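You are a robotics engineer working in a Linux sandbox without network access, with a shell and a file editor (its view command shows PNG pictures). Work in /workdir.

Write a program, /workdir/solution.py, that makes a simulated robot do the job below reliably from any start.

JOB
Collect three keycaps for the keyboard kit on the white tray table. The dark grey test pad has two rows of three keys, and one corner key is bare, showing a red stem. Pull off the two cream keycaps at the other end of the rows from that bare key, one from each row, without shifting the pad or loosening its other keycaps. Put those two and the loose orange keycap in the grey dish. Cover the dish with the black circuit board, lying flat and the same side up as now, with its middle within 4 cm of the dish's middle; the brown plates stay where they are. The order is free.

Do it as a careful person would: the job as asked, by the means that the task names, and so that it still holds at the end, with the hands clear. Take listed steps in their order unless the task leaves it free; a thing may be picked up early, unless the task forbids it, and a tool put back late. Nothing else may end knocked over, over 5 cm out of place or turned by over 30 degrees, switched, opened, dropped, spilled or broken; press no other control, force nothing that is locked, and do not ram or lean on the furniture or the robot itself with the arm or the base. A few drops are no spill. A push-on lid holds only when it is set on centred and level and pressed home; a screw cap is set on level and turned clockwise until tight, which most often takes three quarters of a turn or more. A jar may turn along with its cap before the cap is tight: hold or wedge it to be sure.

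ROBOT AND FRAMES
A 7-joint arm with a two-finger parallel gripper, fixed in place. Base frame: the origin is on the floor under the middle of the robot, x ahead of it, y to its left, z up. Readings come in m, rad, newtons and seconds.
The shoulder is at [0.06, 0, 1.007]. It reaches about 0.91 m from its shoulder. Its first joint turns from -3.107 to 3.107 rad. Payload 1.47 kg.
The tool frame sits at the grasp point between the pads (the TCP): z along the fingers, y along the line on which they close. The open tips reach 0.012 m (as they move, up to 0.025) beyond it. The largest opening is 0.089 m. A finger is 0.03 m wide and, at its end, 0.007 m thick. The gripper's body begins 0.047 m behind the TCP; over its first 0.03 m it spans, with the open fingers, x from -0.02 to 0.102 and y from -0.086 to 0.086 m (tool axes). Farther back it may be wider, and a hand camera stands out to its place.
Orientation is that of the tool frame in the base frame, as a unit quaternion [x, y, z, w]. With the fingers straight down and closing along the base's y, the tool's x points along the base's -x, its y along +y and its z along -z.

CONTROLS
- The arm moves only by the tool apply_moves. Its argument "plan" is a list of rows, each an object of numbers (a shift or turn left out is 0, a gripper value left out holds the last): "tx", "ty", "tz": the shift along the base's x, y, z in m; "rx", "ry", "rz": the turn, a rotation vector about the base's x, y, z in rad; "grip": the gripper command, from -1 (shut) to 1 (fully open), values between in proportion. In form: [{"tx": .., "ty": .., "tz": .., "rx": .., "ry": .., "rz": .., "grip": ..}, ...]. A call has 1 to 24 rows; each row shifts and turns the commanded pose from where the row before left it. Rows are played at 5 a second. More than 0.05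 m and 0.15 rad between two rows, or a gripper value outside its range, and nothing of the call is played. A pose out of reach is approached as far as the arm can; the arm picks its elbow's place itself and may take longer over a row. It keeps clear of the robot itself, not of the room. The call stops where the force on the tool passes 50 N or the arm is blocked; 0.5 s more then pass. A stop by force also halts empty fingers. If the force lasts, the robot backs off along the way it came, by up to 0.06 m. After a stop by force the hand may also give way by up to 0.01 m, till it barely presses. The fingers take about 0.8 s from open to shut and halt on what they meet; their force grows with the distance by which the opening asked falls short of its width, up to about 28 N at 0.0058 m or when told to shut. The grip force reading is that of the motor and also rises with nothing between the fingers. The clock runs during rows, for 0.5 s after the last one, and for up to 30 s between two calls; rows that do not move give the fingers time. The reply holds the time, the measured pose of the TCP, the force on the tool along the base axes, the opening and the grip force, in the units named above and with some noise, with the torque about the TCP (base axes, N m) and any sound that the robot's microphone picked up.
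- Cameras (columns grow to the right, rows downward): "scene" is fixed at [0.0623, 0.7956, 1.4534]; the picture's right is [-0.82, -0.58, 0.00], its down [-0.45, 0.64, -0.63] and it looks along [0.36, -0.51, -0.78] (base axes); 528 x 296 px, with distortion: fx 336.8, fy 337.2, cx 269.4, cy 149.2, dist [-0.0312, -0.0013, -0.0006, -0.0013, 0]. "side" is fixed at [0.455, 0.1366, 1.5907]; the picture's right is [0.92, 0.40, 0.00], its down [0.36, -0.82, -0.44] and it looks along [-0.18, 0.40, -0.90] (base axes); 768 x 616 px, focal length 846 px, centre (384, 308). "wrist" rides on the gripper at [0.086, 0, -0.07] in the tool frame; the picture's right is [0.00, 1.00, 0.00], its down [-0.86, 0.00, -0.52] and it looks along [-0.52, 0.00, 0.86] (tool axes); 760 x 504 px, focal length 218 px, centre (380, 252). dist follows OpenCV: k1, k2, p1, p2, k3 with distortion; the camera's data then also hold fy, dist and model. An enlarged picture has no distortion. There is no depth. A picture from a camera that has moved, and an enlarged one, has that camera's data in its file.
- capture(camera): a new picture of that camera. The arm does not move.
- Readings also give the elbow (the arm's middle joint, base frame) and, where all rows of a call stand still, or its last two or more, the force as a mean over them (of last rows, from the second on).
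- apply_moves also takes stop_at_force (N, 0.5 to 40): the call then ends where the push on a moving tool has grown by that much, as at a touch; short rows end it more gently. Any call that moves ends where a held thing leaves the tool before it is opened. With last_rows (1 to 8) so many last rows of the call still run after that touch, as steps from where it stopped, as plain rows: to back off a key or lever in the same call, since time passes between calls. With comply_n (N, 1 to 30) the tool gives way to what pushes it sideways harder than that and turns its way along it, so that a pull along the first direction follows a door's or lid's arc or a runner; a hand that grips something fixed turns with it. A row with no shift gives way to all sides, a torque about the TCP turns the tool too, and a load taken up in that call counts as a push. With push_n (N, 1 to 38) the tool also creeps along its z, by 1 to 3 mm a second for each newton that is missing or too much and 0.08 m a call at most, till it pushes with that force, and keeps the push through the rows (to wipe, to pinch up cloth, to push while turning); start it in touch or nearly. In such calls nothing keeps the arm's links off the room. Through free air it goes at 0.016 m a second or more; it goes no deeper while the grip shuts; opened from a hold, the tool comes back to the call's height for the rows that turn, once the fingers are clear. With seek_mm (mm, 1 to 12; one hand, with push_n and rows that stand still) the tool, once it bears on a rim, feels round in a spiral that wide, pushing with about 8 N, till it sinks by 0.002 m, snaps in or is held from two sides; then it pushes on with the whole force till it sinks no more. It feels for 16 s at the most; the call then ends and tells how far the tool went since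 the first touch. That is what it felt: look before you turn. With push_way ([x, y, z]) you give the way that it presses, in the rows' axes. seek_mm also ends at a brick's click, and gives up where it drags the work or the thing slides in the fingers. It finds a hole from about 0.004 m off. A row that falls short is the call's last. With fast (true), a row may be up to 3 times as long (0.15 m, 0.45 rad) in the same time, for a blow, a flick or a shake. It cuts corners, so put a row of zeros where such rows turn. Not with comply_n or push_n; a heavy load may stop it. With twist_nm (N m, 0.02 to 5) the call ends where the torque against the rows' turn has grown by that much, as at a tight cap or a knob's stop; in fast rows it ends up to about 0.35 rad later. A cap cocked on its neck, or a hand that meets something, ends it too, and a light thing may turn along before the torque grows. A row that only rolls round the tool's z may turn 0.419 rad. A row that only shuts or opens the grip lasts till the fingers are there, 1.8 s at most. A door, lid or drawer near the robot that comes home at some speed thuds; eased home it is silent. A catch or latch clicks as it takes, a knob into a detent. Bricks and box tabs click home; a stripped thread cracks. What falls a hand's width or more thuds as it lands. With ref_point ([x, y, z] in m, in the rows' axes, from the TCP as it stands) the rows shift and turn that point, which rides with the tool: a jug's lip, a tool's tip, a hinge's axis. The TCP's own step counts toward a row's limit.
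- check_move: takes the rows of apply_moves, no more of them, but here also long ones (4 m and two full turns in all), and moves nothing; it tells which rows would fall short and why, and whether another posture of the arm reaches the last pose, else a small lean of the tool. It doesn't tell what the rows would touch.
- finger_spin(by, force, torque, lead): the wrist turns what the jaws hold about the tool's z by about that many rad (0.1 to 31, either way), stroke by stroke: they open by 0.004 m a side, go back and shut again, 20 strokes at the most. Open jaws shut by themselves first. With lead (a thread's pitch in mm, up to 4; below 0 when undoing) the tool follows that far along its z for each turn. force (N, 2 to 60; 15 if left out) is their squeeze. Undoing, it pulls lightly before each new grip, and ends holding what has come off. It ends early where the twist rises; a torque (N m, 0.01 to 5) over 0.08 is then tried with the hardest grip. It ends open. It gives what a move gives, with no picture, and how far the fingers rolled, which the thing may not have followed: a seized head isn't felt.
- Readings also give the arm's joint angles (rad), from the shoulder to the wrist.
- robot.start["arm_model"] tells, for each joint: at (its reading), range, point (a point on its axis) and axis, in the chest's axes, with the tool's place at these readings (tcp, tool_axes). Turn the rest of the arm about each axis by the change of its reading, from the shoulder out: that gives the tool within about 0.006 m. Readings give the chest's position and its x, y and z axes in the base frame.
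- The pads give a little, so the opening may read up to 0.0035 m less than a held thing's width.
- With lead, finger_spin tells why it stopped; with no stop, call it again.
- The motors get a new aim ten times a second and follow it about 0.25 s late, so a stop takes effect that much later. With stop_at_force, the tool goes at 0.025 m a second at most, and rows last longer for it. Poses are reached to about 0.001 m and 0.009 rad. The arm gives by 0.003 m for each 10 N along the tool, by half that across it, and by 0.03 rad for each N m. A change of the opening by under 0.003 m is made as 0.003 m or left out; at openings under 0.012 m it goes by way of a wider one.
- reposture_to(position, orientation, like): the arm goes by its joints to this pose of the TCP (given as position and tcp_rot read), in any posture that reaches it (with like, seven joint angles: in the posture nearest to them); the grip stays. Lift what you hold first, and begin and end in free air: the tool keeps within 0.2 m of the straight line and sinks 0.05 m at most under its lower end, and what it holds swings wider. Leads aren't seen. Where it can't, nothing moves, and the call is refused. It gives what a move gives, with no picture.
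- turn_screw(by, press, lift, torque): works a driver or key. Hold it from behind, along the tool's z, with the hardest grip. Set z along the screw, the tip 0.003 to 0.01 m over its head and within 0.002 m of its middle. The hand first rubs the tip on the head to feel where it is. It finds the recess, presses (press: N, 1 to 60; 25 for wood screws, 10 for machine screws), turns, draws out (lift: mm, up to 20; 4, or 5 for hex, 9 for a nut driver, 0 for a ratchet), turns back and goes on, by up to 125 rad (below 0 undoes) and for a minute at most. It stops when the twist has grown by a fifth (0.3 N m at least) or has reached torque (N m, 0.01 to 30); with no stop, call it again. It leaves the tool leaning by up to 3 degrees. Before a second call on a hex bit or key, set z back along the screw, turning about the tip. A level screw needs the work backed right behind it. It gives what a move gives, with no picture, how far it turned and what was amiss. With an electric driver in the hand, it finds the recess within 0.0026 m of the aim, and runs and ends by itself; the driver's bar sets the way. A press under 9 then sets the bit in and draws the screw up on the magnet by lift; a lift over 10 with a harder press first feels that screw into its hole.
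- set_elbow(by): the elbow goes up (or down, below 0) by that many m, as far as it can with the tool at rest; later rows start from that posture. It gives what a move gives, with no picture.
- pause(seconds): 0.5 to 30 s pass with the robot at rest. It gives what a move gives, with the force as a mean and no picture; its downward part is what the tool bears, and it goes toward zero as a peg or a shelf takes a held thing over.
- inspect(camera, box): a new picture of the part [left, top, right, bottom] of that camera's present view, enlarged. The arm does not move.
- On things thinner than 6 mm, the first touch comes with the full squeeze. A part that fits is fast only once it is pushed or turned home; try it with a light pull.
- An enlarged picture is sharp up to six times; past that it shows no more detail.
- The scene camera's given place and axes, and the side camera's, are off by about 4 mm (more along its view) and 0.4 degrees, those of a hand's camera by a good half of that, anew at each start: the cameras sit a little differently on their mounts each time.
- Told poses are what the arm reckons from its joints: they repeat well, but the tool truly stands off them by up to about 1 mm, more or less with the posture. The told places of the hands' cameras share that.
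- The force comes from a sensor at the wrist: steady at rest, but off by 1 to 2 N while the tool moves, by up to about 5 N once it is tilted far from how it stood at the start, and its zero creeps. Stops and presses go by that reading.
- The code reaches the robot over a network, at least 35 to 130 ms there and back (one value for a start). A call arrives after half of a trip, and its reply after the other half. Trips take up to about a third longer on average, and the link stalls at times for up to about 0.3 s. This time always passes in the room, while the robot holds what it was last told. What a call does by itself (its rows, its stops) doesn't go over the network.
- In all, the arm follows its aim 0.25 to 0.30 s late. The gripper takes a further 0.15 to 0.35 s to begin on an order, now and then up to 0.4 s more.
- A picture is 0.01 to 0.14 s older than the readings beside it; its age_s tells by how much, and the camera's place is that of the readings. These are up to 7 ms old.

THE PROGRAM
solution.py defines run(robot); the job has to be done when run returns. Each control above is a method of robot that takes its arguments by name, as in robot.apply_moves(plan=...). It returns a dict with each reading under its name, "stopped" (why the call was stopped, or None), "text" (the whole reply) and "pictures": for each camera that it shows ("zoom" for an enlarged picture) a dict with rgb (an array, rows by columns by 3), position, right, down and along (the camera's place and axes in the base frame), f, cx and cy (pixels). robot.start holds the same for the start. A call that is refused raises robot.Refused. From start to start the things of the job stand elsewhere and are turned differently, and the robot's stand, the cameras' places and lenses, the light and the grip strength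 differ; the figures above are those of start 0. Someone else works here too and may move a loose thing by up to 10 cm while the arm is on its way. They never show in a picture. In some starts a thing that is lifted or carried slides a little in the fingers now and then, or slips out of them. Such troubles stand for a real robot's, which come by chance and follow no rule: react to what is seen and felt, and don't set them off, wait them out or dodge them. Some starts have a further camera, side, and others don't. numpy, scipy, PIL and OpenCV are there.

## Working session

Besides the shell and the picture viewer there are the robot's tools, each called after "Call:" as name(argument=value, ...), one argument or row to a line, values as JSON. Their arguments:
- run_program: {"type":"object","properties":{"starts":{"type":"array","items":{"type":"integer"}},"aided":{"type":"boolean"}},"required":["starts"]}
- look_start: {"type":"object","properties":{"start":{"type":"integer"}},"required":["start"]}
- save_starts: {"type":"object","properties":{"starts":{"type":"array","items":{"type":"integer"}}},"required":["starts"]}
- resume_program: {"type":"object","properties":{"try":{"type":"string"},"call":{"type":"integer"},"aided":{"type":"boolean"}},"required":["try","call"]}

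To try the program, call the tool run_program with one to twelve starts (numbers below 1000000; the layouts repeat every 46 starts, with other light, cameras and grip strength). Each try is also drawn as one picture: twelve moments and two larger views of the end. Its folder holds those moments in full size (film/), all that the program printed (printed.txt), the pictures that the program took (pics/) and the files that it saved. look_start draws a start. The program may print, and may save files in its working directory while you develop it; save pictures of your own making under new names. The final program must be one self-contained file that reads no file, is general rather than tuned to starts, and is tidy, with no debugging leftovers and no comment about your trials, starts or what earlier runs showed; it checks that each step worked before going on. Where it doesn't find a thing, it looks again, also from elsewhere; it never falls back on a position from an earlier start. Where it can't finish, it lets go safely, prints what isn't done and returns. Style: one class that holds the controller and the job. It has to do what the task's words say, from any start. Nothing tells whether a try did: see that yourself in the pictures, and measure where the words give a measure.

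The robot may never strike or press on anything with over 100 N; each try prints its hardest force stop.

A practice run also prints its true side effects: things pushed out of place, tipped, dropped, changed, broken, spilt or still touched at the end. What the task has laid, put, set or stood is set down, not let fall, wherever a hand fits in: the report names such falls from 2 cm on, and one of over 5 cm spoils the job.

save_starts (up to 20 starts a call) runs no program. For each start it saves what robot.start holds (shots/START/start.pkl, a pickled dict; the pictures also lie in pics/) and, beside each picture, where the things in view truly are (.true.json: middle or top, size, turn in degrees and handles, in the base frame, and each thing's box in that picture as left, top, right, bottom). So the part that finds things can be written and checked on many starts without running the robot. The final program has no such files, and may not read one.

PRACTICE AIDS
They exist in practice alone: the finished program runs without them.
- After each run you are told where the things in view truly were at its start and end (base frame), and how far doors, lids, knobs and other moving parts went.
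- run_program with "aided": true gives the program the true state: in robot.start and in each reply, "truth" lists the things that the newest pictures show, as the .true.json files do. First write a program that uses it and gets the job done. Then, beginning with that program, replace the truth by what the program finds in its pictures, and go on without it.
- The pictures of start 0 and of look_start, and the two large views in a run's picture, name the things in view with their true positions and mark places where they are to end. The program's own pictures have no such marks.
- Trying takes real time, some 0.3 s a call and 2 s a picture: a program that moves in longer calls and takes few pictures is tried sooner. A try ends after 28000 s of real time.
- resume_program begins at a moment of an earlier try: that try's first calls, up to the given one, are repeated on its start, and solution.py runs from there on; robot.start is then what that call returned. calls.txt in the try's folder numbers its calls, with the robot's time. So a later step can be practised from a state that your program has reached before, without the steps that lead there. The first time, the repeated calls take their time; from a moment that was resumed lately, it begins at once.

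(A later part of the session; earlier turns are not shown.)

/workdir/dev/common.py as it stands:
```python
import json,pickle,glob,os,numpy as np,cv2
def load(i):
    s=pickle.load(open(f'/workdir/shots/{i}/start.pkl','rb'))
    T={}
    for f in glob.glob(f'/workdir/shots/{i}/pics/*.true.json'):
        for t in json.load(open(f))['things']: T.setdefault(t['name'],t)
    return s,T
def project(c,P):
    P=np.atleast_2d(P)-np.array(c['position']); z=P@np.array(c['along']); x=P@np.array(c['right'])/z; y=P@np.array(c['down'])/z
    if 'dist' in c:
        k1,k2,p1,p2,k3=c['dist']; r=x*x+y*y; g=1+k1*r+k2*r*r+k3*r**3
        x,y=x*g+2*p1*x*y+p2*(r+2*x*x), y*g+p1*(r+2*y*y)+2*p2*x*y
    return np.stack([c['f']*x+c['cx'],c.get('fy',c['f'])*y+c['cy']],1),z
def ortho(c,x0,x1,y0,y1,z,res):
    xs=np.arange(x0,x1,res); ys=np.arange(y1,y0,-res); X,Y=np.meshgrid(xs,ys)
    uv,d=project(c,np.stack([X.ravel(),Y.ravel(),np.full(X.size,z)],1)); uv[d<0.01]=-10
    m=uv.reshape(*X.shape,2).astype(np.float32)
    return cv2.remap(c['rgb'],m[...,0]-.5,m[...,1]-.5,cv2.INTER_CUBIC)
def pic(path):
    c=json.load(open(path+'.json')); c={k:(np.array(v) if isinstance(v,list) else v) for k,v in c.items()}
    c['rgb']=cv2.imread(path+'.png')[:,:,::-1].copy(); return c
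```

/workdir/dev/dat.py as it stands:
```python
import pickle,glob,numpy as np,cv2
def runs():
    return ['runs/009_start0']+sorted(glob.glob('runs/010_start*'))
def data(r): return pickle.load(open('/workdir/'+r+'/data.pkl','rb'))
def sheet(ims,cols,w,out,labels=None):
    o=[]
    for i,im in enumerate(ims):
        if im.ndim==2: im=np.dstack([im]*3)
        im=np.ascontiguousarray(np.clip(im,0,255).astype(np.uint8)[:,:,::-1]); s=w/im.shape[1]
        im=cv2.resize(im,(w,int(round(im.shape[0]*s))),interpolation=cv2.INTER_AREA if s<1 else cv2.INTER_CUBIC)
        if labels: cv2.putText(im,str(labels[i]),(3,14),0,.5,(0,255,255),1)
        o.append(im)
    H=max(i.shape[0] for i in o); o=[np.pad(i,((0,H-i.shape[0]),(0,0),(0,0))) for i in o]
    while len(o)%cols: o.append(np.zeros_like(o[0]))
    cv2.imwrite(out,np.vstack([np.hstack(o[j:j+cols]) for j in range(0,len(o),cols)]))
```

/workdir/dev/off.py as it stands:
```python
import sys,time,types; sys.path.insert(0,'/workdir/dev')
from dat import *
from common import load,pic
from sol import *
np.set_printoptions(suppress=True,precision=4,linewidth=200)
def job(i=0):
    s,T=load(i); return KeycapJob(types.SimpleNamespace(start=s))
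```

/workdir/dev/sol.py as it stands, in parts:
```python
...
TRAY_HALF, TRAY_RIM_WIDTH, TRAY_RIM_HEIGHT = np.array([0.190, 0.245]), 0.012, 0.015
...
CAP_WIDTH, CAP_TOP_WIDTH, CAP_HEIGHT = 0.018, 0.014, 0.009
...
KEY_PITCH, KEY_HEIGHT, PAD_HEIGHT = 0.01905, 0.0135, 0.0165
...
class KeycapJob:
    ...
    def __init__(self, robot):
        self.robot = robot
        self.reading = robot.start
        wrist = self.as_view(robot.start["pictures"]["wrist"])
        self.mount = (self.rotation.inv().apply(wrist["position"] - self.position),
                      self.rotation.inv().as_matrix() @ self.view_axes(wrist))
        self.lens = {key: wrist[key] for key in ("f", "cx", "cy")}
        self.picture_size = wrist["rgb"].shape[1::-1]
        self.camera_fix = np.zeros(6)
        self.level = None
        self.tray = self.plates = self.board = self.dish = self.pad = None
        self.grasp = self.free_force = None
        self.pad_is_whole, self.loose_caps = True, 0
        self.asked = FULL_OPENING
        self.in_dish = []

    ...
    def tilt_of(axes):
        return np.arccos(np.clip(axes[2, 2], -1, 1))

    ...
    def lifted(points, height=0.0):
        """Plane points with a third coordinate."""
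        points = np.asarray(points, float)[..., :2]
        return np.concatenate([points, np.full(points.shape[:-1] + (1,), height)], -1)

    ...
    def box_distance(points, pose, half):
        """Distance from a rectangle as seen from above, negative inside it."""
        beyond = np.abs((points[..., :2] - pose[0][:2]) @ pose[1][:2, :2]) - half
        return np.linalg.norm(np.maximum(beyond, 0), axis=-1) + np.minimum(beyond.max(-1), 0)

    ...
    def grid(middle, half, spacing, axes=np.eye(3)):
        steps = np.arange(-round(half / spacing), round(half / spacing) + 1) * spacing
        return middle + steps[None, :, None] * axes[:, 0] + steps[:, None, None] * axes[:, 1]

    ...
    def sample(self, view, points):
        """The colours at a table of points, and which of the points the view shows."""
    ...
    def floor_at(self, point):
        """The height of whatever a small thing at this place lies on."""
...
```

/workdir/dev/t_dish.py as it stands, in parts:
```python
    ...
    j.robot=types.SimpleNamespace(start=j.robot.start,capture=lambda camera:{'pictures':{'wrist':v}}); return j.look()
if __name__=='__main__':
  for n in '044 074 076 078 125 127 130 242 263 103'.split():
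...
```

View /tmp/tops.png

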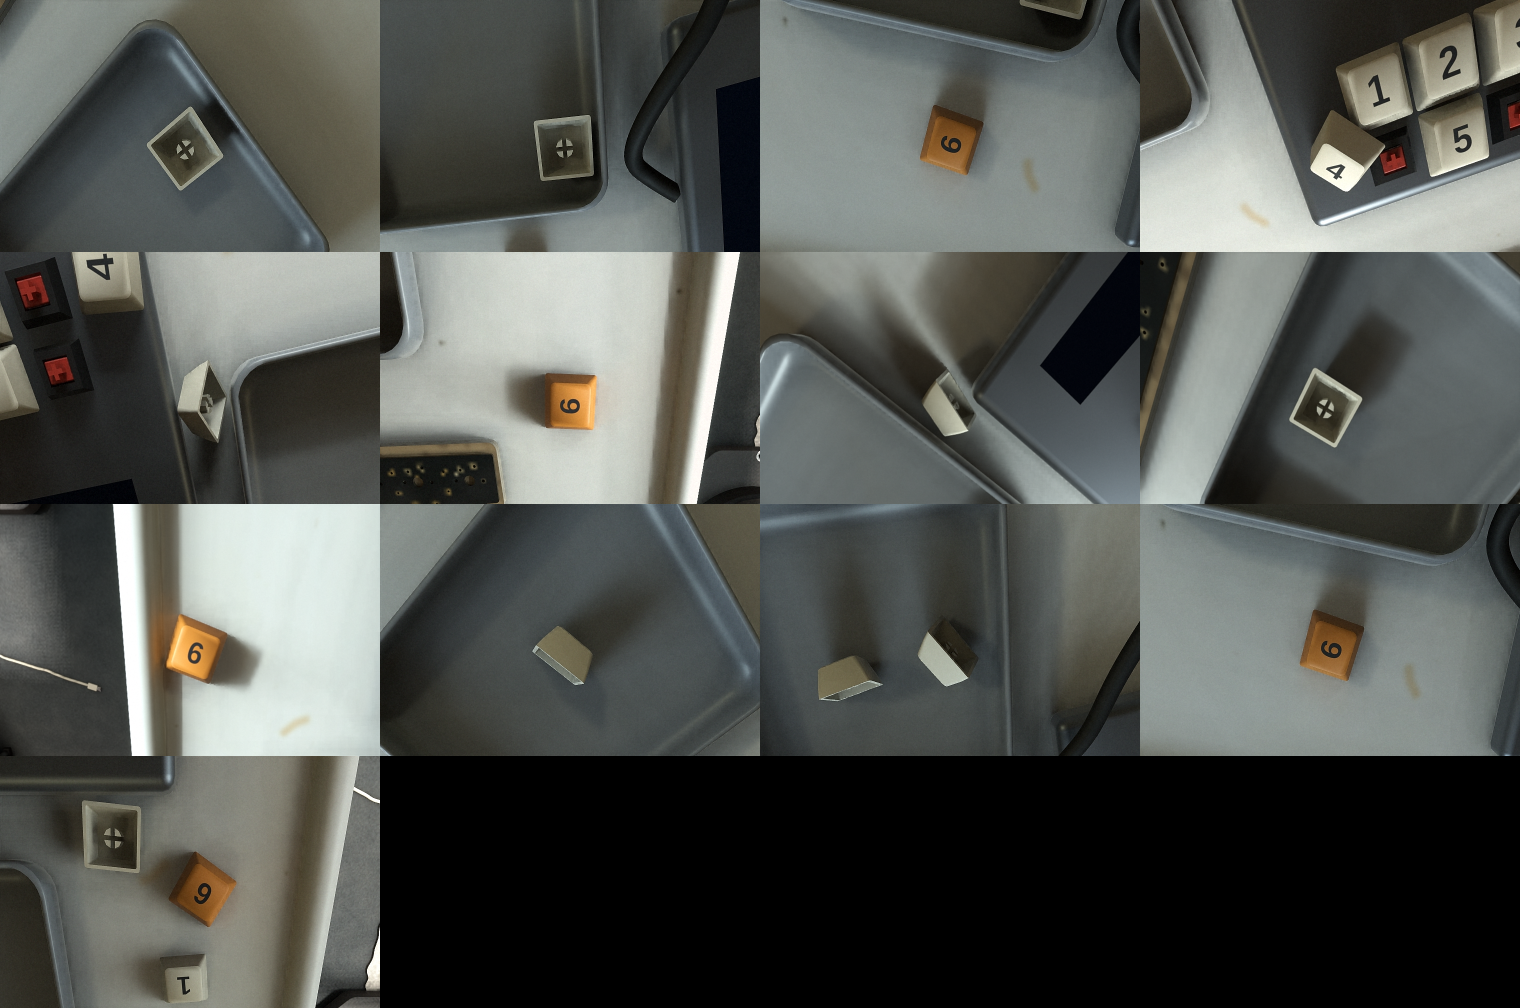

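View /tmp/wides.png

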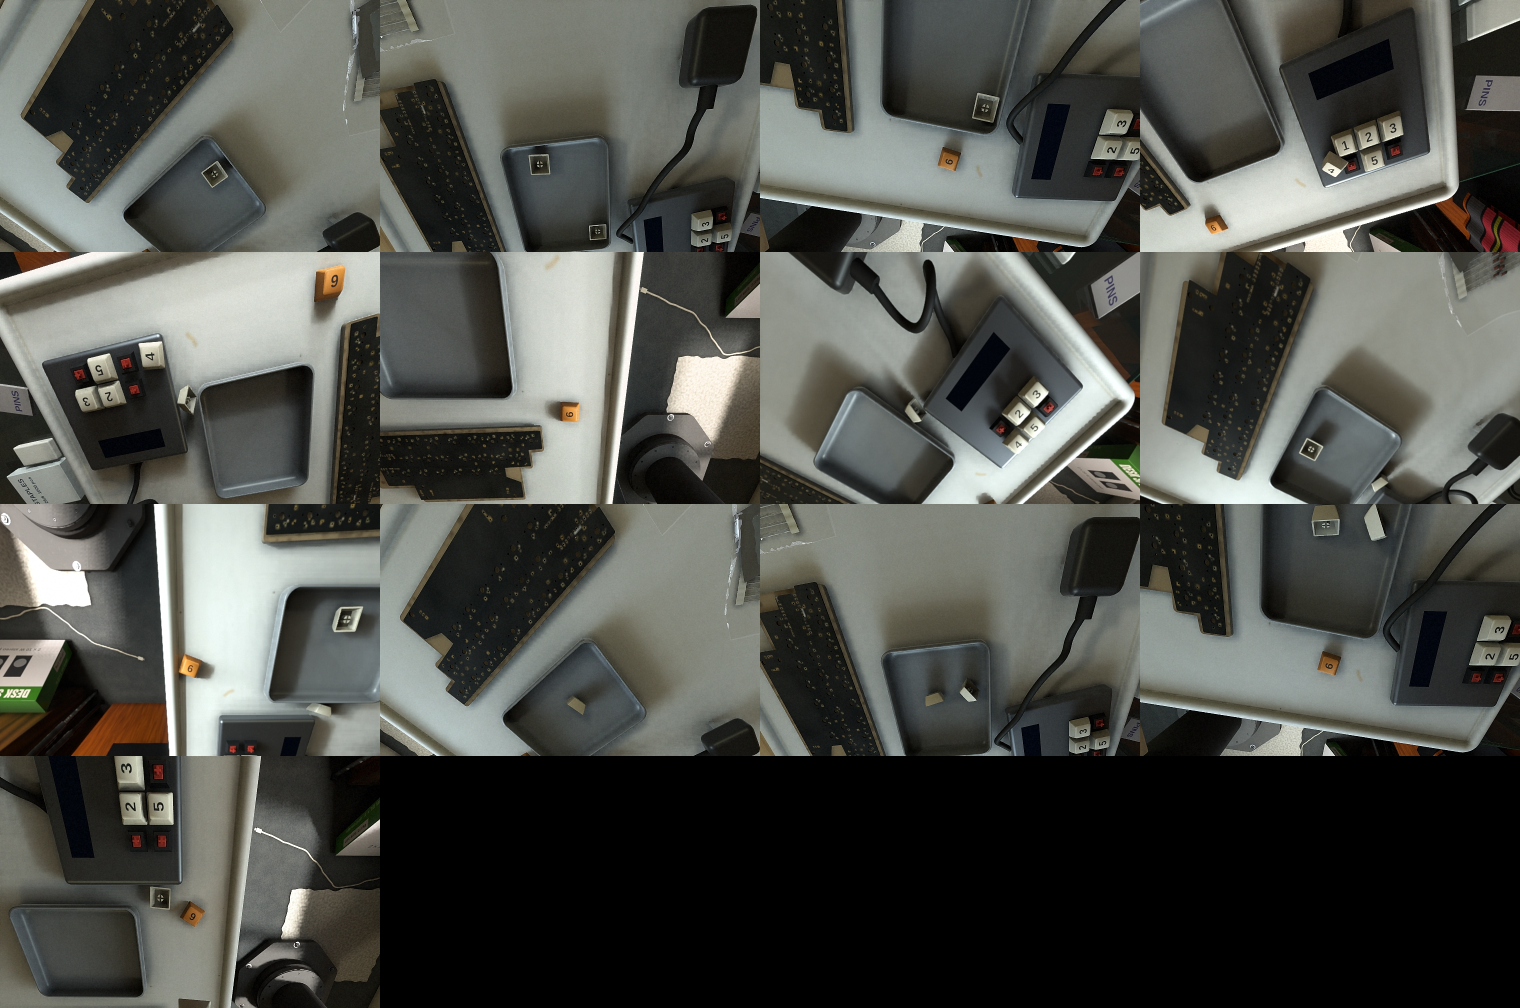

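```bash
cd /workdir/dev && cp sol.py sol_v5.py && cat > capx.py <<'E'
from off import *
import pickle,glob
CAP_CORNERS = np.array([(x * width / 2, y * width / 2, z * CAP_HEIGHT / 2)
                        for width, z in ((CAP_WIDTH, -1), (CAP_TOP_WIDTH, 1))
                        for x, y in ((1, 1), (-1, 1), (-1, -1), (1, -1))])
CAP_FACES = np.array([(3, 2, 1, 0), (4, 5, 6, 7), (0, 1, 5, 4), (1, 2, 6, 5), (2, 3, 7, 6), (3, 0, 4, 7)])
P=dict(blur=0.6,hp=2.5,sm=1.0,eps=0.012,inner=0.6)
class J(KeycapJob):
    def __init__(s,state): s.__dict__.update(state)
    def edge_field(self, view, places):
        image, seen = self.sample(view, places)
        shade = cv2.GaussianBlur(np.log(image + 10), (0, 0), P['blur'])
        shade -= cv2.GaussianBlur(shade, (0, 0), P['hp'])
        slope = (cv2.Sobel(shade, -1, 1, 0) + 1j * cv2.Sobel(shade, -1, 0, 1)) / 8
        power = gaussian_filter((np.abs(slope) ** 2).mean(2), P['sm'])
        return seen * gaussian_filter((slope ** 2).mean(2), P['sm']) / (power + P['eps'] ** 2)
    def cap_sketch(self, corners, eye, height, spacing):
        """The edges of a cap as they fall on a level plane"""
        flat = (eye + (corners - eye) * (height - eye[2]) / (corners[:, 2:] - eye[2]))[:, :2] @ [1, 1j]
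        faces = flat[CAP_FACES]
        sides = np.roll(faces, -1, 1) - faces
        shown = (sides[:, 0].conj() * sides[:, 1]).imag > 0
        edges = {tuple(sorted(pair)) for face in CAP_FACES[shown] for pair in zip(face, np.roll(face, -1))}
        start, end = flat[np.array(list(edges))].T
        points = start[:, None] + (end - start)[:, None] * np.linspace(0.12, 0.88, 12)
        weights = -(end - start) ** 2 / np.abs(end - start) / np.abs(end - start).sum() / 12
        return points, weights
    def match_cap(self, view, near, half, spacing=0.0005, step=10, tilts=(0,180,102.5)):
        floor = self.floor_at(near)
        middle = self.lifted(near, floor + 0.006)
        radius = int(0.019 / spacing)
        places = self.grid(middle, half + radius * spacing, spacing)
        field = self.edge_field(view, places)
        parts = field.real.astype(np.float32), field.imag.astype(np.float32)
        best = (-1, None)
        for tilt in tilts:
            for yaw in range(0, 360 if tilt % 180 else 90, step):
                axes = Rotation.from_euler("xz", (tilt, yaw), degrees=True).as_matrix()
                corners = CAP_CORNERS @ axes.T
                centre = self.lifted(near, floor - corners[:, 2].min())
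                points, weights = self.cap_sketch(centre + corners, view["position"], middle[2], spacing)
                cells = (points - (middle[0] + 1j * middle[1])) / spacing
                index = tuple(np.clip(np.round(part).astype(int) + radius, 0, 2 * radius) for part in (cells.imag, cells.real))
                scores = 0
                for part, weight in zip(parts, (weights.real, weights.imag)):
                    kernel = np.zeros((2 * radius + 1,) * 2, np.float32)
                    np.add.at(kernel, index, weight[:, None])
                    scores = scores + cv2.matchTemplate(part, kernel, cv2.TM_CCORR)
                row, column = np.unravel_index(np.argmax(scores), scores.shape)
                if scores[row, column] > best[0]:
                    best = (float(scores[row, column]), (self.lifted(places[row + radius, column + radius], centre[2]), axes))
        return best
S=[s for f in sorted(glob.glob('/workdir/runs/04[12]_*/shots.pkl')) for s in pickle.load(open(f,'rb'))]
if __name__=='__main__':
  for s in S:
    j=J(s['state']); t=s['truth'][s['name']]; t0=time.time()
    sc,p=j.match_cap(s['view'],np.array(t[0]),0.01)
    line="%s %-6s true tilt %3d: %.2f tilt %3.0f err %s"%(s['kind'][:3],s['name'][-6:],t[2],sc,np.degrees(j.tilt_of(p[1])),np.round((p[0]-t[0])*1000,1))
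    if s['kind']=='wide':
        F=[]
        for c in j.grid(np.array(t[0]),0.08,0.04).reshape(-1,3):
            if j.box_distance(c,j.tray,TRAY_HALF)>0: continue
            sc,p=j.match_cap(s['view'],c,0.02)
            d=min(np.linalg.norm((p[0]-v[0])[:2]) for k,v in s['truth'].items() if 'keycap' in k)
            if d>0.015 and j.box_distance(p[0],j.pad,KEY_PITCH*np.array([1.5,1]))>0.005: F.append(sc)
        line+=" false %s %.1fs"%(np.round(sorted(F)[::-1][:3],2),time.time()-t0)
    print(line)
E
python3 capx.py
```

```text
wid ap one true tilt 180: 0.94 tilt 180 err [-0.5 -1.   3. ] false [0.64 0.57 0.47] 1.6s
top ap one true tilt 180: 0.97 tilt 180 err [ 0. -1.  3.]
wid p four true tilt 180: 0.88 tilt 180 err [-0.5 -1.5  3. ] false [0.64 0.63 0.5 ] 1.6s
top p four true tilt 180: 0.99 tilt 180 err [-0.5 -0.5  3. ]
wid keycap true tilt   0: 0.88 tilt 180 err [-1.   1.5  3. ] false [0.69 0.68 0.66] 1.3s
top keycap true tilt   0: 0.91 tilt 180 err [-0.5  0.5  3. ]
wid p four true tilt  43: 0.79 tilt 180 err [-1.   0.5 -5.1] false [0.72 0.72 0.68] 1.2s
top p four true tilt  43: 0.85 tilt 180 err [-1.   1.5 -5.1]
wid ap one true tilt 116: 0.52 tilt 102 err [ 4.5 10.  -2.8] false [0.74 0.56 0.53] 1.6s
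top ap one true tilt 116: 0.49 tilt 102 err [ 4.  10.  -2.8]
wid keycap true tilt   0: 0.86 tilt 180 err [ 2.   0.5 -0.1] false [0.68 0.57 0.57] 1.3s
top keycap true tilt   0: 0.84 tilt 180 err [ 1.   0.5 -0.1]
wid ap one true tilt 104: 0.80 tilt 102 err [0.  1.5 1.5] false [0.7  0.68 0.6 ] 1.5s
top ap one true tilt 104: 0.80 tilt 102 err [-0.5  1.5  1.5]
wid p four true tilt 180: 0.96 tilt 180 err [0.5 0.  2.1] false [0.62 0.58 0.58] 1.6s
top p four true tilt 180: 0.99 tilt 180 err [0.5 0.  2.1]
wid keycap true tilt   0: 0.82 tilt 180 err [-1.5  0.   2.1] false [0.51 0.5  0.48] 1.0s
top keycap true tilt   0: 0.82 tilt   0 err [0.5 0.  2.1]
wid ap one true tilt 104: 0.74 tilt 102 err [-1.  -0.5  0.2] false [0.67 0.54 0.49] 1.5s
top ap one true tilt 104: 0.84 tilt 102 err [-0.5 -0.5  0.2]
wid p four true tilt 108: 0.70 tilt 102 err [-0.5 -1.   0.2] false [0.64 0.63 0.6 ] 1.5s
top p four true tilt 108: 0.71 tilt 102 err [-0.5 -0.5  0.2]
wid keycap true tilt   0: 0.89 tilt 180 err [-1.   2.   0.9] false [0.71 0.68 0.67] 1.2s
top keycap true tilt   0: 0.91 tilt 180 err [-0.5  0.5  0.9]
wid keycap true tilt   0: 0.84 tilt 180 err [2.  0.5 0.4] false [0.72 0.57 0.48] 0.9s
top keycap true tilt   0: 0.87 tilt 180 err [0.5 0.5 0.4]
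```

```bash
cd /workdir/dev && python3 - <<'E'
import re
s=open('capx.py').read()
i=s.index("    def cap_sketch"); j=s.index("S=[s for f")
s=s[:i]+'''    def cap_sketch(self, corners, eye, height):
        flat = (eye + (corners - eye) * (height - eye[2]) / (corners[:, 2:] - eye[2]))[:, :2] @ [1, 1j]
        sides = np.roll(flat[CAP_FACES], -1, 1) - flat[CAP_FACES]
        shown = (sides[:, 0].conj() * sides[:, 1]).imag > 0
        edges = {tuple(sorted(pair)) for face in CAP_FACES[shown] for pair in zip(face, np.roll(face, -1))}
        return flat[np.array(sorted(edges))].T
    def match_cap(self, view, near, half, stride=0.001, step=10, tilts=(0,180,102.5),corners0=None):
        floor, spacing = self.floor_at(near), P['sp']
        middle = self.lifted(near, floor + 0.006)
        places = self.grid(middle, half + 0.02, spacing)
        field = self.edge_field(view, places).astype(np.complex64)
        shifts = self.grid(np.zeros(3), half, stride).reshape(-1, 3)
        cells = np.round(shifts[:, :2] / spacing).astype(int) @ (1, len(field)) + field.size // 2
        best = (-1, None)
        for tilt in tilts:
            for yaw in range(0, 360 if tilt % 180 else 90, step):
                axes = Rotation.from_euler("xz", (tilt, yaw), degrees=True).as_matrix()
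                corners = (CAP_CORNERS if corners0 is None else corners0) @ axes.T
                centre = self.lifted(near, floor - corners[:, 2].min())
                start, end = self.cap_sketch(centre + corners, view["position"], middle[2]) - middle[:2] @ [1, 1j]
                points = (start + (end - start) * np.linspace(0.15, 0.85, 7)[:, None]) / spacing
                index = (np.round(points.real) + len(field) * np.round(points.imag)).astype(int)
                lengths = np.abs(end - start)
                fits = -(field.take(cells[:, None, None] + index, mode="clip").mean(1) * (lengths / (end - start)) ** 2).real
                w = lengths ** P['pw']
                scores = 1 - np.sqrt((1 - fits) ** 2 @ w / w.sum())
                if scores.max() > best[0]:
                    best = (float(scores.max()), (centre + shifts[np.argmax(scores)], axes))
        return best
P.update(sp=0.0005,pw=1)
'''+s[j:]
i=s.index("if __name__")
s=s[:i]+'''def ev(verbose=False,false=True):
  T=[];FF=[]
  for s in S:
    j=J(s['state']); t=s['truth'][s['name']]; t0=time.time()
    sc,p=j.match_cap(s['view'],np.array(t[0]),0.01); T.append(sc)
    line="%s %-6s true tilt %3d: %.2f tilt %3.0f err %s"%(s['kind'][:3],s['name'][-6:],t[2],sc,np.degrees(j.tilt_of(p[1])),np.round((p[0]-t[0])*1000,1))
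    if s['kind']=='wide' and false:
        F=[]
        for c in j.grid(np.array(t[0]),0.08,0.04).reshape(-1,3):
            if j.box_distance(c,j.tray,TRAY_HALF)>0: continue
            sc,p=j.match_cap(s['view'],c,0.02)
            d=min(np.linalg.norm((p[0]-v[0])[:2]) for k,v in s['truth'].items() if 'keycap' in k)
            if d>0.015 and j.box_distance(p[0],j.pad,KEY_PITCH*np.array([1.5,1]))>0.005: F.append(sc)
        FF.append(max(F)); line+=" false %s %.1fs"%(np.round(sorted(F)[::-1][:3],2),time.time()-t0)
    if verbose: print(line)
  print(P,'true',np.round(np.sort(T)[:8],2),'med %.2f'%np.median(T),'false',np.round(np.sort(FF)[::-1][:5],2))
if __name__=='__main__':
  for tw in (0.012,0.013,0.014,0.015):
    for H in (0.008,0.009,0.010):
      C=np.array([(x * width / 2, y * width / 2, z * H / 2) for width, z in ((CAP_WIDTH, -1), (tw, 1)) for x, y in ((1, 1), (-1, 1), (-1, -1), (1, -1))])
      r=[J(s['state']).match_cap(s['view'],np.array(s['truth'][s['name']][0]),0.004,0.0005,5,(0 if s['truth'][s['name']][2]==0 else 102.5,),C)[0] for s in S if s['truth'][s['name']][2] in (0,104,108)]
      print(tw,H,np.round(r,2),np.mean(r).round(3))
  ev(True)
'''
open('capx.py','w').write(s)
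E
python3 capx.py
```

```text
0.012 0.008 [0.68 0.63 0.74 0.68 0.77 0.77 0.69 0.63 0.72 0.84 0.67 0.63 0.66 0.62 0.66 0.61] 0.688
0.012 0.009 [0.69 0.64 0.75 0.69 0.79 0.78 0.71 0.64 0.7  0.82 0.67 0.66 0.67 0.62 0.66 0.62] 0.694
0.012 0.01 [0.69 0.64 0.72 0.68 0.77 0.76 0.7  0.65 0.67 0.83 0.67 0.7  0.68 0.63 0.65 0.62] 0.692
0.013 0.008 [0.73 0.7  0.78 0.72 0.77 0.77 0.71 0.67 0.73 0.84 0.66 0.67 0.72 0.69 0.72 0.69] 0.724
0.013 0.009 [0.75 0.71 0.78 0.73 0.79 0.78 0.71 0.68 0.72 0.83 0.68 0.67 0.75 0.7  0.72 0.69] 0.732
0.013 0.01 [0.74 0.72 0.76 0.73 0.77 0.75 0.69 0.69 0.67 0.84 0.67 0.7  0.75 0.72 0.73 0.7 ] 0.727
0.014 0.008 [0.78 0.77 0.79 0.76 0.78 0.77 0.7  0.69 0.72 0.84 0.67 0.66 0.78 0.77 0.76 0.72] 0.748
0.014 0.009 [0.79 0.78 0.79 0.76 0.78 0.78 0.69 0.7  0.69 0.83 0.69 0.69 0.78 0.78 0.77 0.74] 0.753
0.014 0.01 [0.79 0.79 0.77 0.76 0.76 0.74 0.68 0.71 0.67 0.84 0.67 0.7  0.77 0.79 0.76 0.74] 0.746
0.015 0.008 [0.78 0.83 0.78 0.77 0.77 0.77 0.66 0.72 0.66 0.84 0.68 0.67 0.79 0.82 0.75 0.76] 0.752
0.015 0.009 [0.77 0.84 0.77 0.76 0.77 0.76 0.65 0.72 0.67 0.83 0.69 0.71 0.76 0.84 0.75 0.78] 0.753
0.015 0.01 [0.76 0.85 0.74 0.74 0.76 0.71 0.63 0.73 0.65 0.83 0.66 0.69 0.75 0.85 0.73 0.78] 0.742
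wid ap one true tilt 180: 0.93 tilt 180 err [-1. -1.  3.] false [0.55 0.48 0.39] 1.3s
top ap one true tilt 180: 0.97 tilt 180 err [ 0. -1.  3.]
wid p four true tilt 180: 0.75 tilt 180 err [-2. -1.  3.] false [0.44 0.42 0.36] 1.2s
top p four true tilt 180: 0.99 tilt 180 err [ 0. -1.  3.]
wid keycap true tilt   0: 0.86 tilt 180 err [-1.  2.  3.] false [0.57 0.54 0.47] 1.0s
top keycap true tilt   0: 0.88 tilt 180 err [-1.  0.  3.]
wid p four true tilt  43: 0.77 tilt 180 err [-1.   1.  -5.1] false [0.54 0.54 0.47] 1.0s
top p four true tilt  43: 0.84 tilt 180 err [-1.   1.  -5.1]
wid ap one true tilt 116: 0.43 tilt 102 err [-2.  -1.  -2.8] false [0.53 0.39 0.37] 1.2s
top ap one true tilt 116: 0.40 tilt 102 err [-2.  -1.  -2.8]
wid keycap true tilt   0: 0.82 tilt 180 err [ 2.   0.  -0.1] false [0.6  0.48 0.42] 1.0s
top keycap true tilt   0: 0.79 tilt 180 err [ 1.   0.  -0.1]
wid ap one true tilt 104: 0.78 tilt 102 err [0.  1.  1.5] false [0.48 0.39 0.39] 1.2s
top ap one true tilt 104: 0.74 tilt 102 err [0.  2.  1.5]
wid p four true tilt 180: 0.93 tilt 180 err [0.  0.  2.1] false [0.53 0.5  0.47] 1.3s
top p four true tilt 180: 0.99 tilt 180 err [0.  0.  2.1]
wid keycap true tilt   0: 0.80 tilt 180 err [-2.  -1.   2.1] false [0.39 0.37 0.34] 0.8s
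top keycap true tilt   0: 0.77 tilt 180 err [-1.  -1.   2.1]
wid ap one true tilt 104: 0.67 tilt 102 err [-1.  -1.   0.2] false [0.51 0.46 0.36] 1.2s
top ap one true tilt 104: 0.81 tilt 102 err [-1.  -1.   0.2]
wid p four true tilt 108: 0.67 tilt 102 err [ 0.  -1.   0.2] false [0.51 0.43 0.41] 1.2s
top p four true tilt 108: 0.69 tilt 102 err [ 0.  -1.   0.2]
wid keycap true tilt   0: 0.88 tilt 180 err [-1.   2.   0.9] false [0.57 0.57 0.49] 1.0s
top keycap true tilt   0: 0.90 tilt 180 err [-1.   0.   0.9]
wid keycap true tilt   0: 0.83 tilt 180 err [2.  1.  0.4] false [0.51 0.41 0.39] 0.7s
top keycap true tilt   0: 0.84 tilt 180 err [1.  0.  0.4]
{'blur': 0.6, 'hp': 2.5, 'sm': 1.0, 'eps': 0.012, 'inner': 0.6, 'sp': 0.0005, 'pw': 1} true [0.4  0.43 0.67 0.67 0.69 0.74 0.75 0.77] med 0.81 false [0.6  0.57 0.57 0.55 0.54]
```

```bash
cd /workdir/dev && cat > t1.py <<'E'
from capx import *
import capx
J.match_cap.__defaults__=(0.001,10,(0,180,102.5,120),None)
base=dict(P)
for ch in ({},{'eps':0.006},{'eps':0.02},{'hp':1.5,'eps':0.008},{'hp':5},{'sm':0.6},{'sm':1.5},{'pw':0.5},{'sp':0.0004},{'sp':0.0004,'hp':5,'eps':0.008}):
    P.update(base); P.update(ch); ev()
E
python3 t1.py | sed "s/'inner': 0.6, //"
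```

```text
{'blur': 0.6, 'hp': 2.5, 'sm': 1.0, 'eps': 0.012, 'sp': 0.0005, 'pw': 1} true [0.4  0.43 0.67 0.67 0.69 0.74 0.77 0.77] med 0.81 false [0.69 0.59 0.57 0.57 0.55]
{'blur': 0.6, 'hp': 2.5, 'sm': 1.0, 'eps': 0.006, 'sp': 0.0005, 'pw': 1} true [0.42 0.44 0.68 0.69 0.71 0.76 0.78 0.78] med 0.84 false [0.7  0.62 0.58 0.57 0.55]
{'blur': 0.6, 'hp': 2.5, 'sm': 1.0, 'eps': 0.02, 'sp': 0.0005, 'pw': 1} true [0.37 0.41 0.64 0.64 0.65 0.7  0.71 0.73] med 0.77 false [0.65 0.56 0.56 0.54 0.54]
{'blur': 0.6, 'hp': 1.5, 'sm': 1.0, 'eps': 0.008, 'sp': 0.0005, 'pw': 1} true [0.39 0.41 0.66 0.67 0.69 0.72 0.75 0.76] med 0.79 false [0.63 0.58 0.57 0.56 0.55]
{'blur': 0.6, 'hp': 5, 'sm': 1.0, 'eps': 0.012, 'sp': 0.0005, 'pw': 1} true [0.44 0.47 0.7  0.7  0.76 0.76 0.77 0.79] med 0.84 false [0.72 0.6  0.58 0.57 0.57]
{'blur': 0.6, 'hp': 2.5, 'sm': 0.6, 'eps': 0.012, 'sp': 0.0005, 'pw': 1} true [0.42 0.43 0.64 0.66 0.68 0.74 0.76 0.78] med 0.81 false [0.69 0.63 0.6  0.58 0.58]
{'blur': 0.6, 'hp': 2.5, 'sm': 1.5, 'eps': 0.012, 'sp': 0.0005, 'pw': 1} true [0.37 0.41 0.64 0.65 0.67 0.72 0.74 0.76] med 0.80 false [0.67 0.58 0.57 0.56 0.53]
{'blur': 0.6, 'hp': 2.5, 'sm': 1.0, 'eps': 0.012, 'sp': 0.0005, 'pw': 0.5} true [0.41 0.45 0.64 0.66 0.67 0.73 0.76 0.77] med 0.82 false [0.69 0.59 0.58 0.55 0.54]
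{'blur': 0.6, 'hp': 2.5, 'sm': 1.0, 'eps': 0.012, 'sp': 0.0004, 'pw': 1} true [0.4  0.41 0.64 0.65 0.69 0.73 0.74 0.75] med 0.80 false [0.6  0.59 0.58 0.57 0.57]
{'blur': 0.6, 'hp': 5, 'sm': 1.0, 'eps': 0.008, 'sp': 0.0004, 'pw': 1} true [0.43 0.46 0.68 0.71 0.72 0.77 0.77 0.79] med 0.85 false [0.72 0.62 0.58 0.58 0.57]
```

```bash
cd /workdir/dev && python3 - <<'E'
s=open('capx.py').read()
s=s.replace('''        for tilt in tilts:
            for yaw in range(0, 360 if tilt % 180 else 90, step):
                axes = Rotation.from_euler("xz", (tilt, yaw), degrees=True).as_matrix()''','''        for roll,tilt in tilts:
            for yaw in range(0, 360 if tilt % 180 else 90, step):
                axes = Rotation.from_euler("zxz", (roll, tilt, yaw), degrees=True).as_matrix()''').replace("tilts=(0,180,102.5)","tilts=((0,0),(0,180),(0,102.5))")
open('capx.py','w').write(s)
E
cat > t1.py <<'E'
from capx import *
P.update(hp=4,eps=0.008)
A=[(0,0),(0,180)]+[(r,t) for t in (25,50,75,102.5,125,150) for r in (0,22,45,67)]
J.match_cap.__defaults__=(0.001,12,A,None)
S[:]=S[4:10]+S[12:14]+S[18:22]
ev(True)
E
python3 t1.py
```

```text
wid keycap true tilt   0: 0.88 tilt 180 err [-1.  1.  3.] false [0.67 0.53 0.53] 11.8s
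top keycap true tilt   0: 0.94 tilt 180 err [-1.  0.  3.]
wid p four true tilt  43: 0.77 tilt 180 err [-1.   1.  -5.1] false [0.55 0.55 0.54] 12.1s
top p four true tilt  43: 0.86 tilt  50 err [-1.   2.   0.2]
wid ap one true tilt 116: 0.67 tilt 125 err [-1.  0.  0.] false [0.54 0.53 0.52] 13.8s
top ap one true tilt 116: 0.70 tilt 125 err [-1.  0.  0.]
wid ap one true tilt 104: 0.78 tilt 102 err [0.  1.  1.5] false [0.67 0.55 0.54] 14.1s
top ap one true tilt 104: 0.81 tilt 102 err [0.  2.  1.5]
wid ap one true tilt 104: 0.71 tilt 102 err [-1.   0.   0.2] false [0.61 0.58 0.44] 15.2s
top ap one true tilt 104: 0.86 tilt 102 err [-1.  -1.   0.2]
wid p four true tilt 108: 0.66 tilt 102 err [ 0.  -1.   0.2] false [0.57 0.56 0.54] 15.0s
top p four true tilt 108: 0.69 tilt 102 err [ 0.  -1.   0.2]
{'blur': 0.6, 'hp': 4, 'sm': 1.0, 'eps': 0.008, 'inner': 0.6, 'sp': 0.0005, 'pw': 1} true [0.66 0.67 0.69 0.7  0.71 0.77 0.78 0.81] med 0.78 false [0.67 0.67 0.61 0.57 0.55]
```

```bash
cd /workdir && grep -H "level=" runs/04[3-9]*/printed.txt runs/050*/printed.txt | sed 's/printed.txt.*level=//' | awk -F/ '{printf "%s %.4f | ", $2, $3}'; echo; cat dev/x3.py | head -70
```

```text
043_start14 0.7400 | 044_start10 0.7404 | 044_start14 0.7396 | 045_start14 0.7420 | 046_start12 0.7395 | 046_start14 0.7398 | 046_start26 0.7401 | 047_start14 0.7400 | 048_start14 0.7420 | 049_start14 0.7418 | 050_start0 0.7369 | 050_start26 0.7400 | 050_start8 0.7401 | 

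def tpose(job, name):
    c, yaw, tilt = job.robot.T[name]
    return np.array(c, float), job.yawed(np.radians(yaw))
def trial(job, lean, press, gap=0.002, along=0.0, opening=0.084, ask=0.068):
    m, a = tpose(job, "black circuit board"); a = a @ job.yawed(np.pi); m[2] = 0.746
    lengthwise, across, normal = a.T
    rot = Rotation.from_rotvec(np.radians(lean) * lengthwise) * job.tool(job.easiest(m, a))
    closing = rot.apply([0, 1, 0]); closing *= np.sign(closing @ across)
    job.set_opening(opening)
    corner = m + along * lengthwise + (0.038 + gap) * across
    tips = corner - opening / 2 * closing
    job.move(tips + 0.02 * UP - job.tip_reach(opening) * rot.apply(UP), rot, 0.02, 0.002)
    job.move(tips + 0.004 * UP - job.tip_reach(opening) * rot.apply(UP), rot, 0.01, 0.0006)
    touched = job.feel(-UP, 0.008, 0.0007)
    err = job.tips[2] - tips[2]
    g = 2 * ask / FULL_OPENING - 1
    if press > 0: job.play([job.row()] * 6 + [{"grip": g}] + [job.row()] * 3, push_n=press)
    else: job.play([job.row(press / 1000 * UP), {"grip": g}, job.row()])
    w, f = job.opening, job.reading["ft_force"][2]
    z = None
    if w > 0.072:
        job.play([job.row(0.003 * UP)] * 4); z = job.robot.T["black circuit board"]; w2 = job.opening
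        job.feel(-UP, 0.016, 0.001)
    if w <= 0.072: job.play([job.row(0.012 * UP)])
    job.set_opening(0.086)
    job.move(job.position + 0.02 * UP)
    print("lean %s press %s: touch %s err %.1f w %.4f F %.1f lifted %s | board %s plates %s" % (lean, press, touched, err * 1000, w, f, z and (z[0][2], z[2], w2), job.robot.T["black circuit board"][:2], job.robot.T["brown stepped plate"][0][:2]))
def drag(job, y, shift, press):
    m, a = tpose(job, "black circuit board"); a = a @ job.yawed(np.pi); m[2] = 0.7476
    lengthwise, across, normal = a.T
    rot = job.tool(job.easiest(m, a))
    job.set_opening(0.0)
    tips = m + y * across
    job.move(tips + 0.02 * UP + job.tip_reach(0) * UP, rot, 0.02, 0.002)
    job.move(tips + 0.004 * UP + job.tip_reach(0) * UP, rot, 0.01, 0.001)
    job.feel(-UP, 0.008, 0.0007, force=2)
    job.play([job.row()] * 3 + [job.row(shift / 8 * across)] * 8, push_n=press)
    F = job.reading["ft_force"]
    job.play([job.row(0.012 * UP)])
    print("drag", shift, press, F, job.robot.T["black circuit board"][:2], job.robot.T["brown stepped plate"][0][:2])
def _main(job):
    job.level = 0.74
    trial(job, 2, -2, ask=0.074)
    trial(job, 2, -2, ask=0.074, along=-0.04)
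    drag(job, 0.02, -0.012, 1.5)
    drag(job, 0.02, 0.012, 1.5)
    drag(job, 0.02, 0.012, 5)
```

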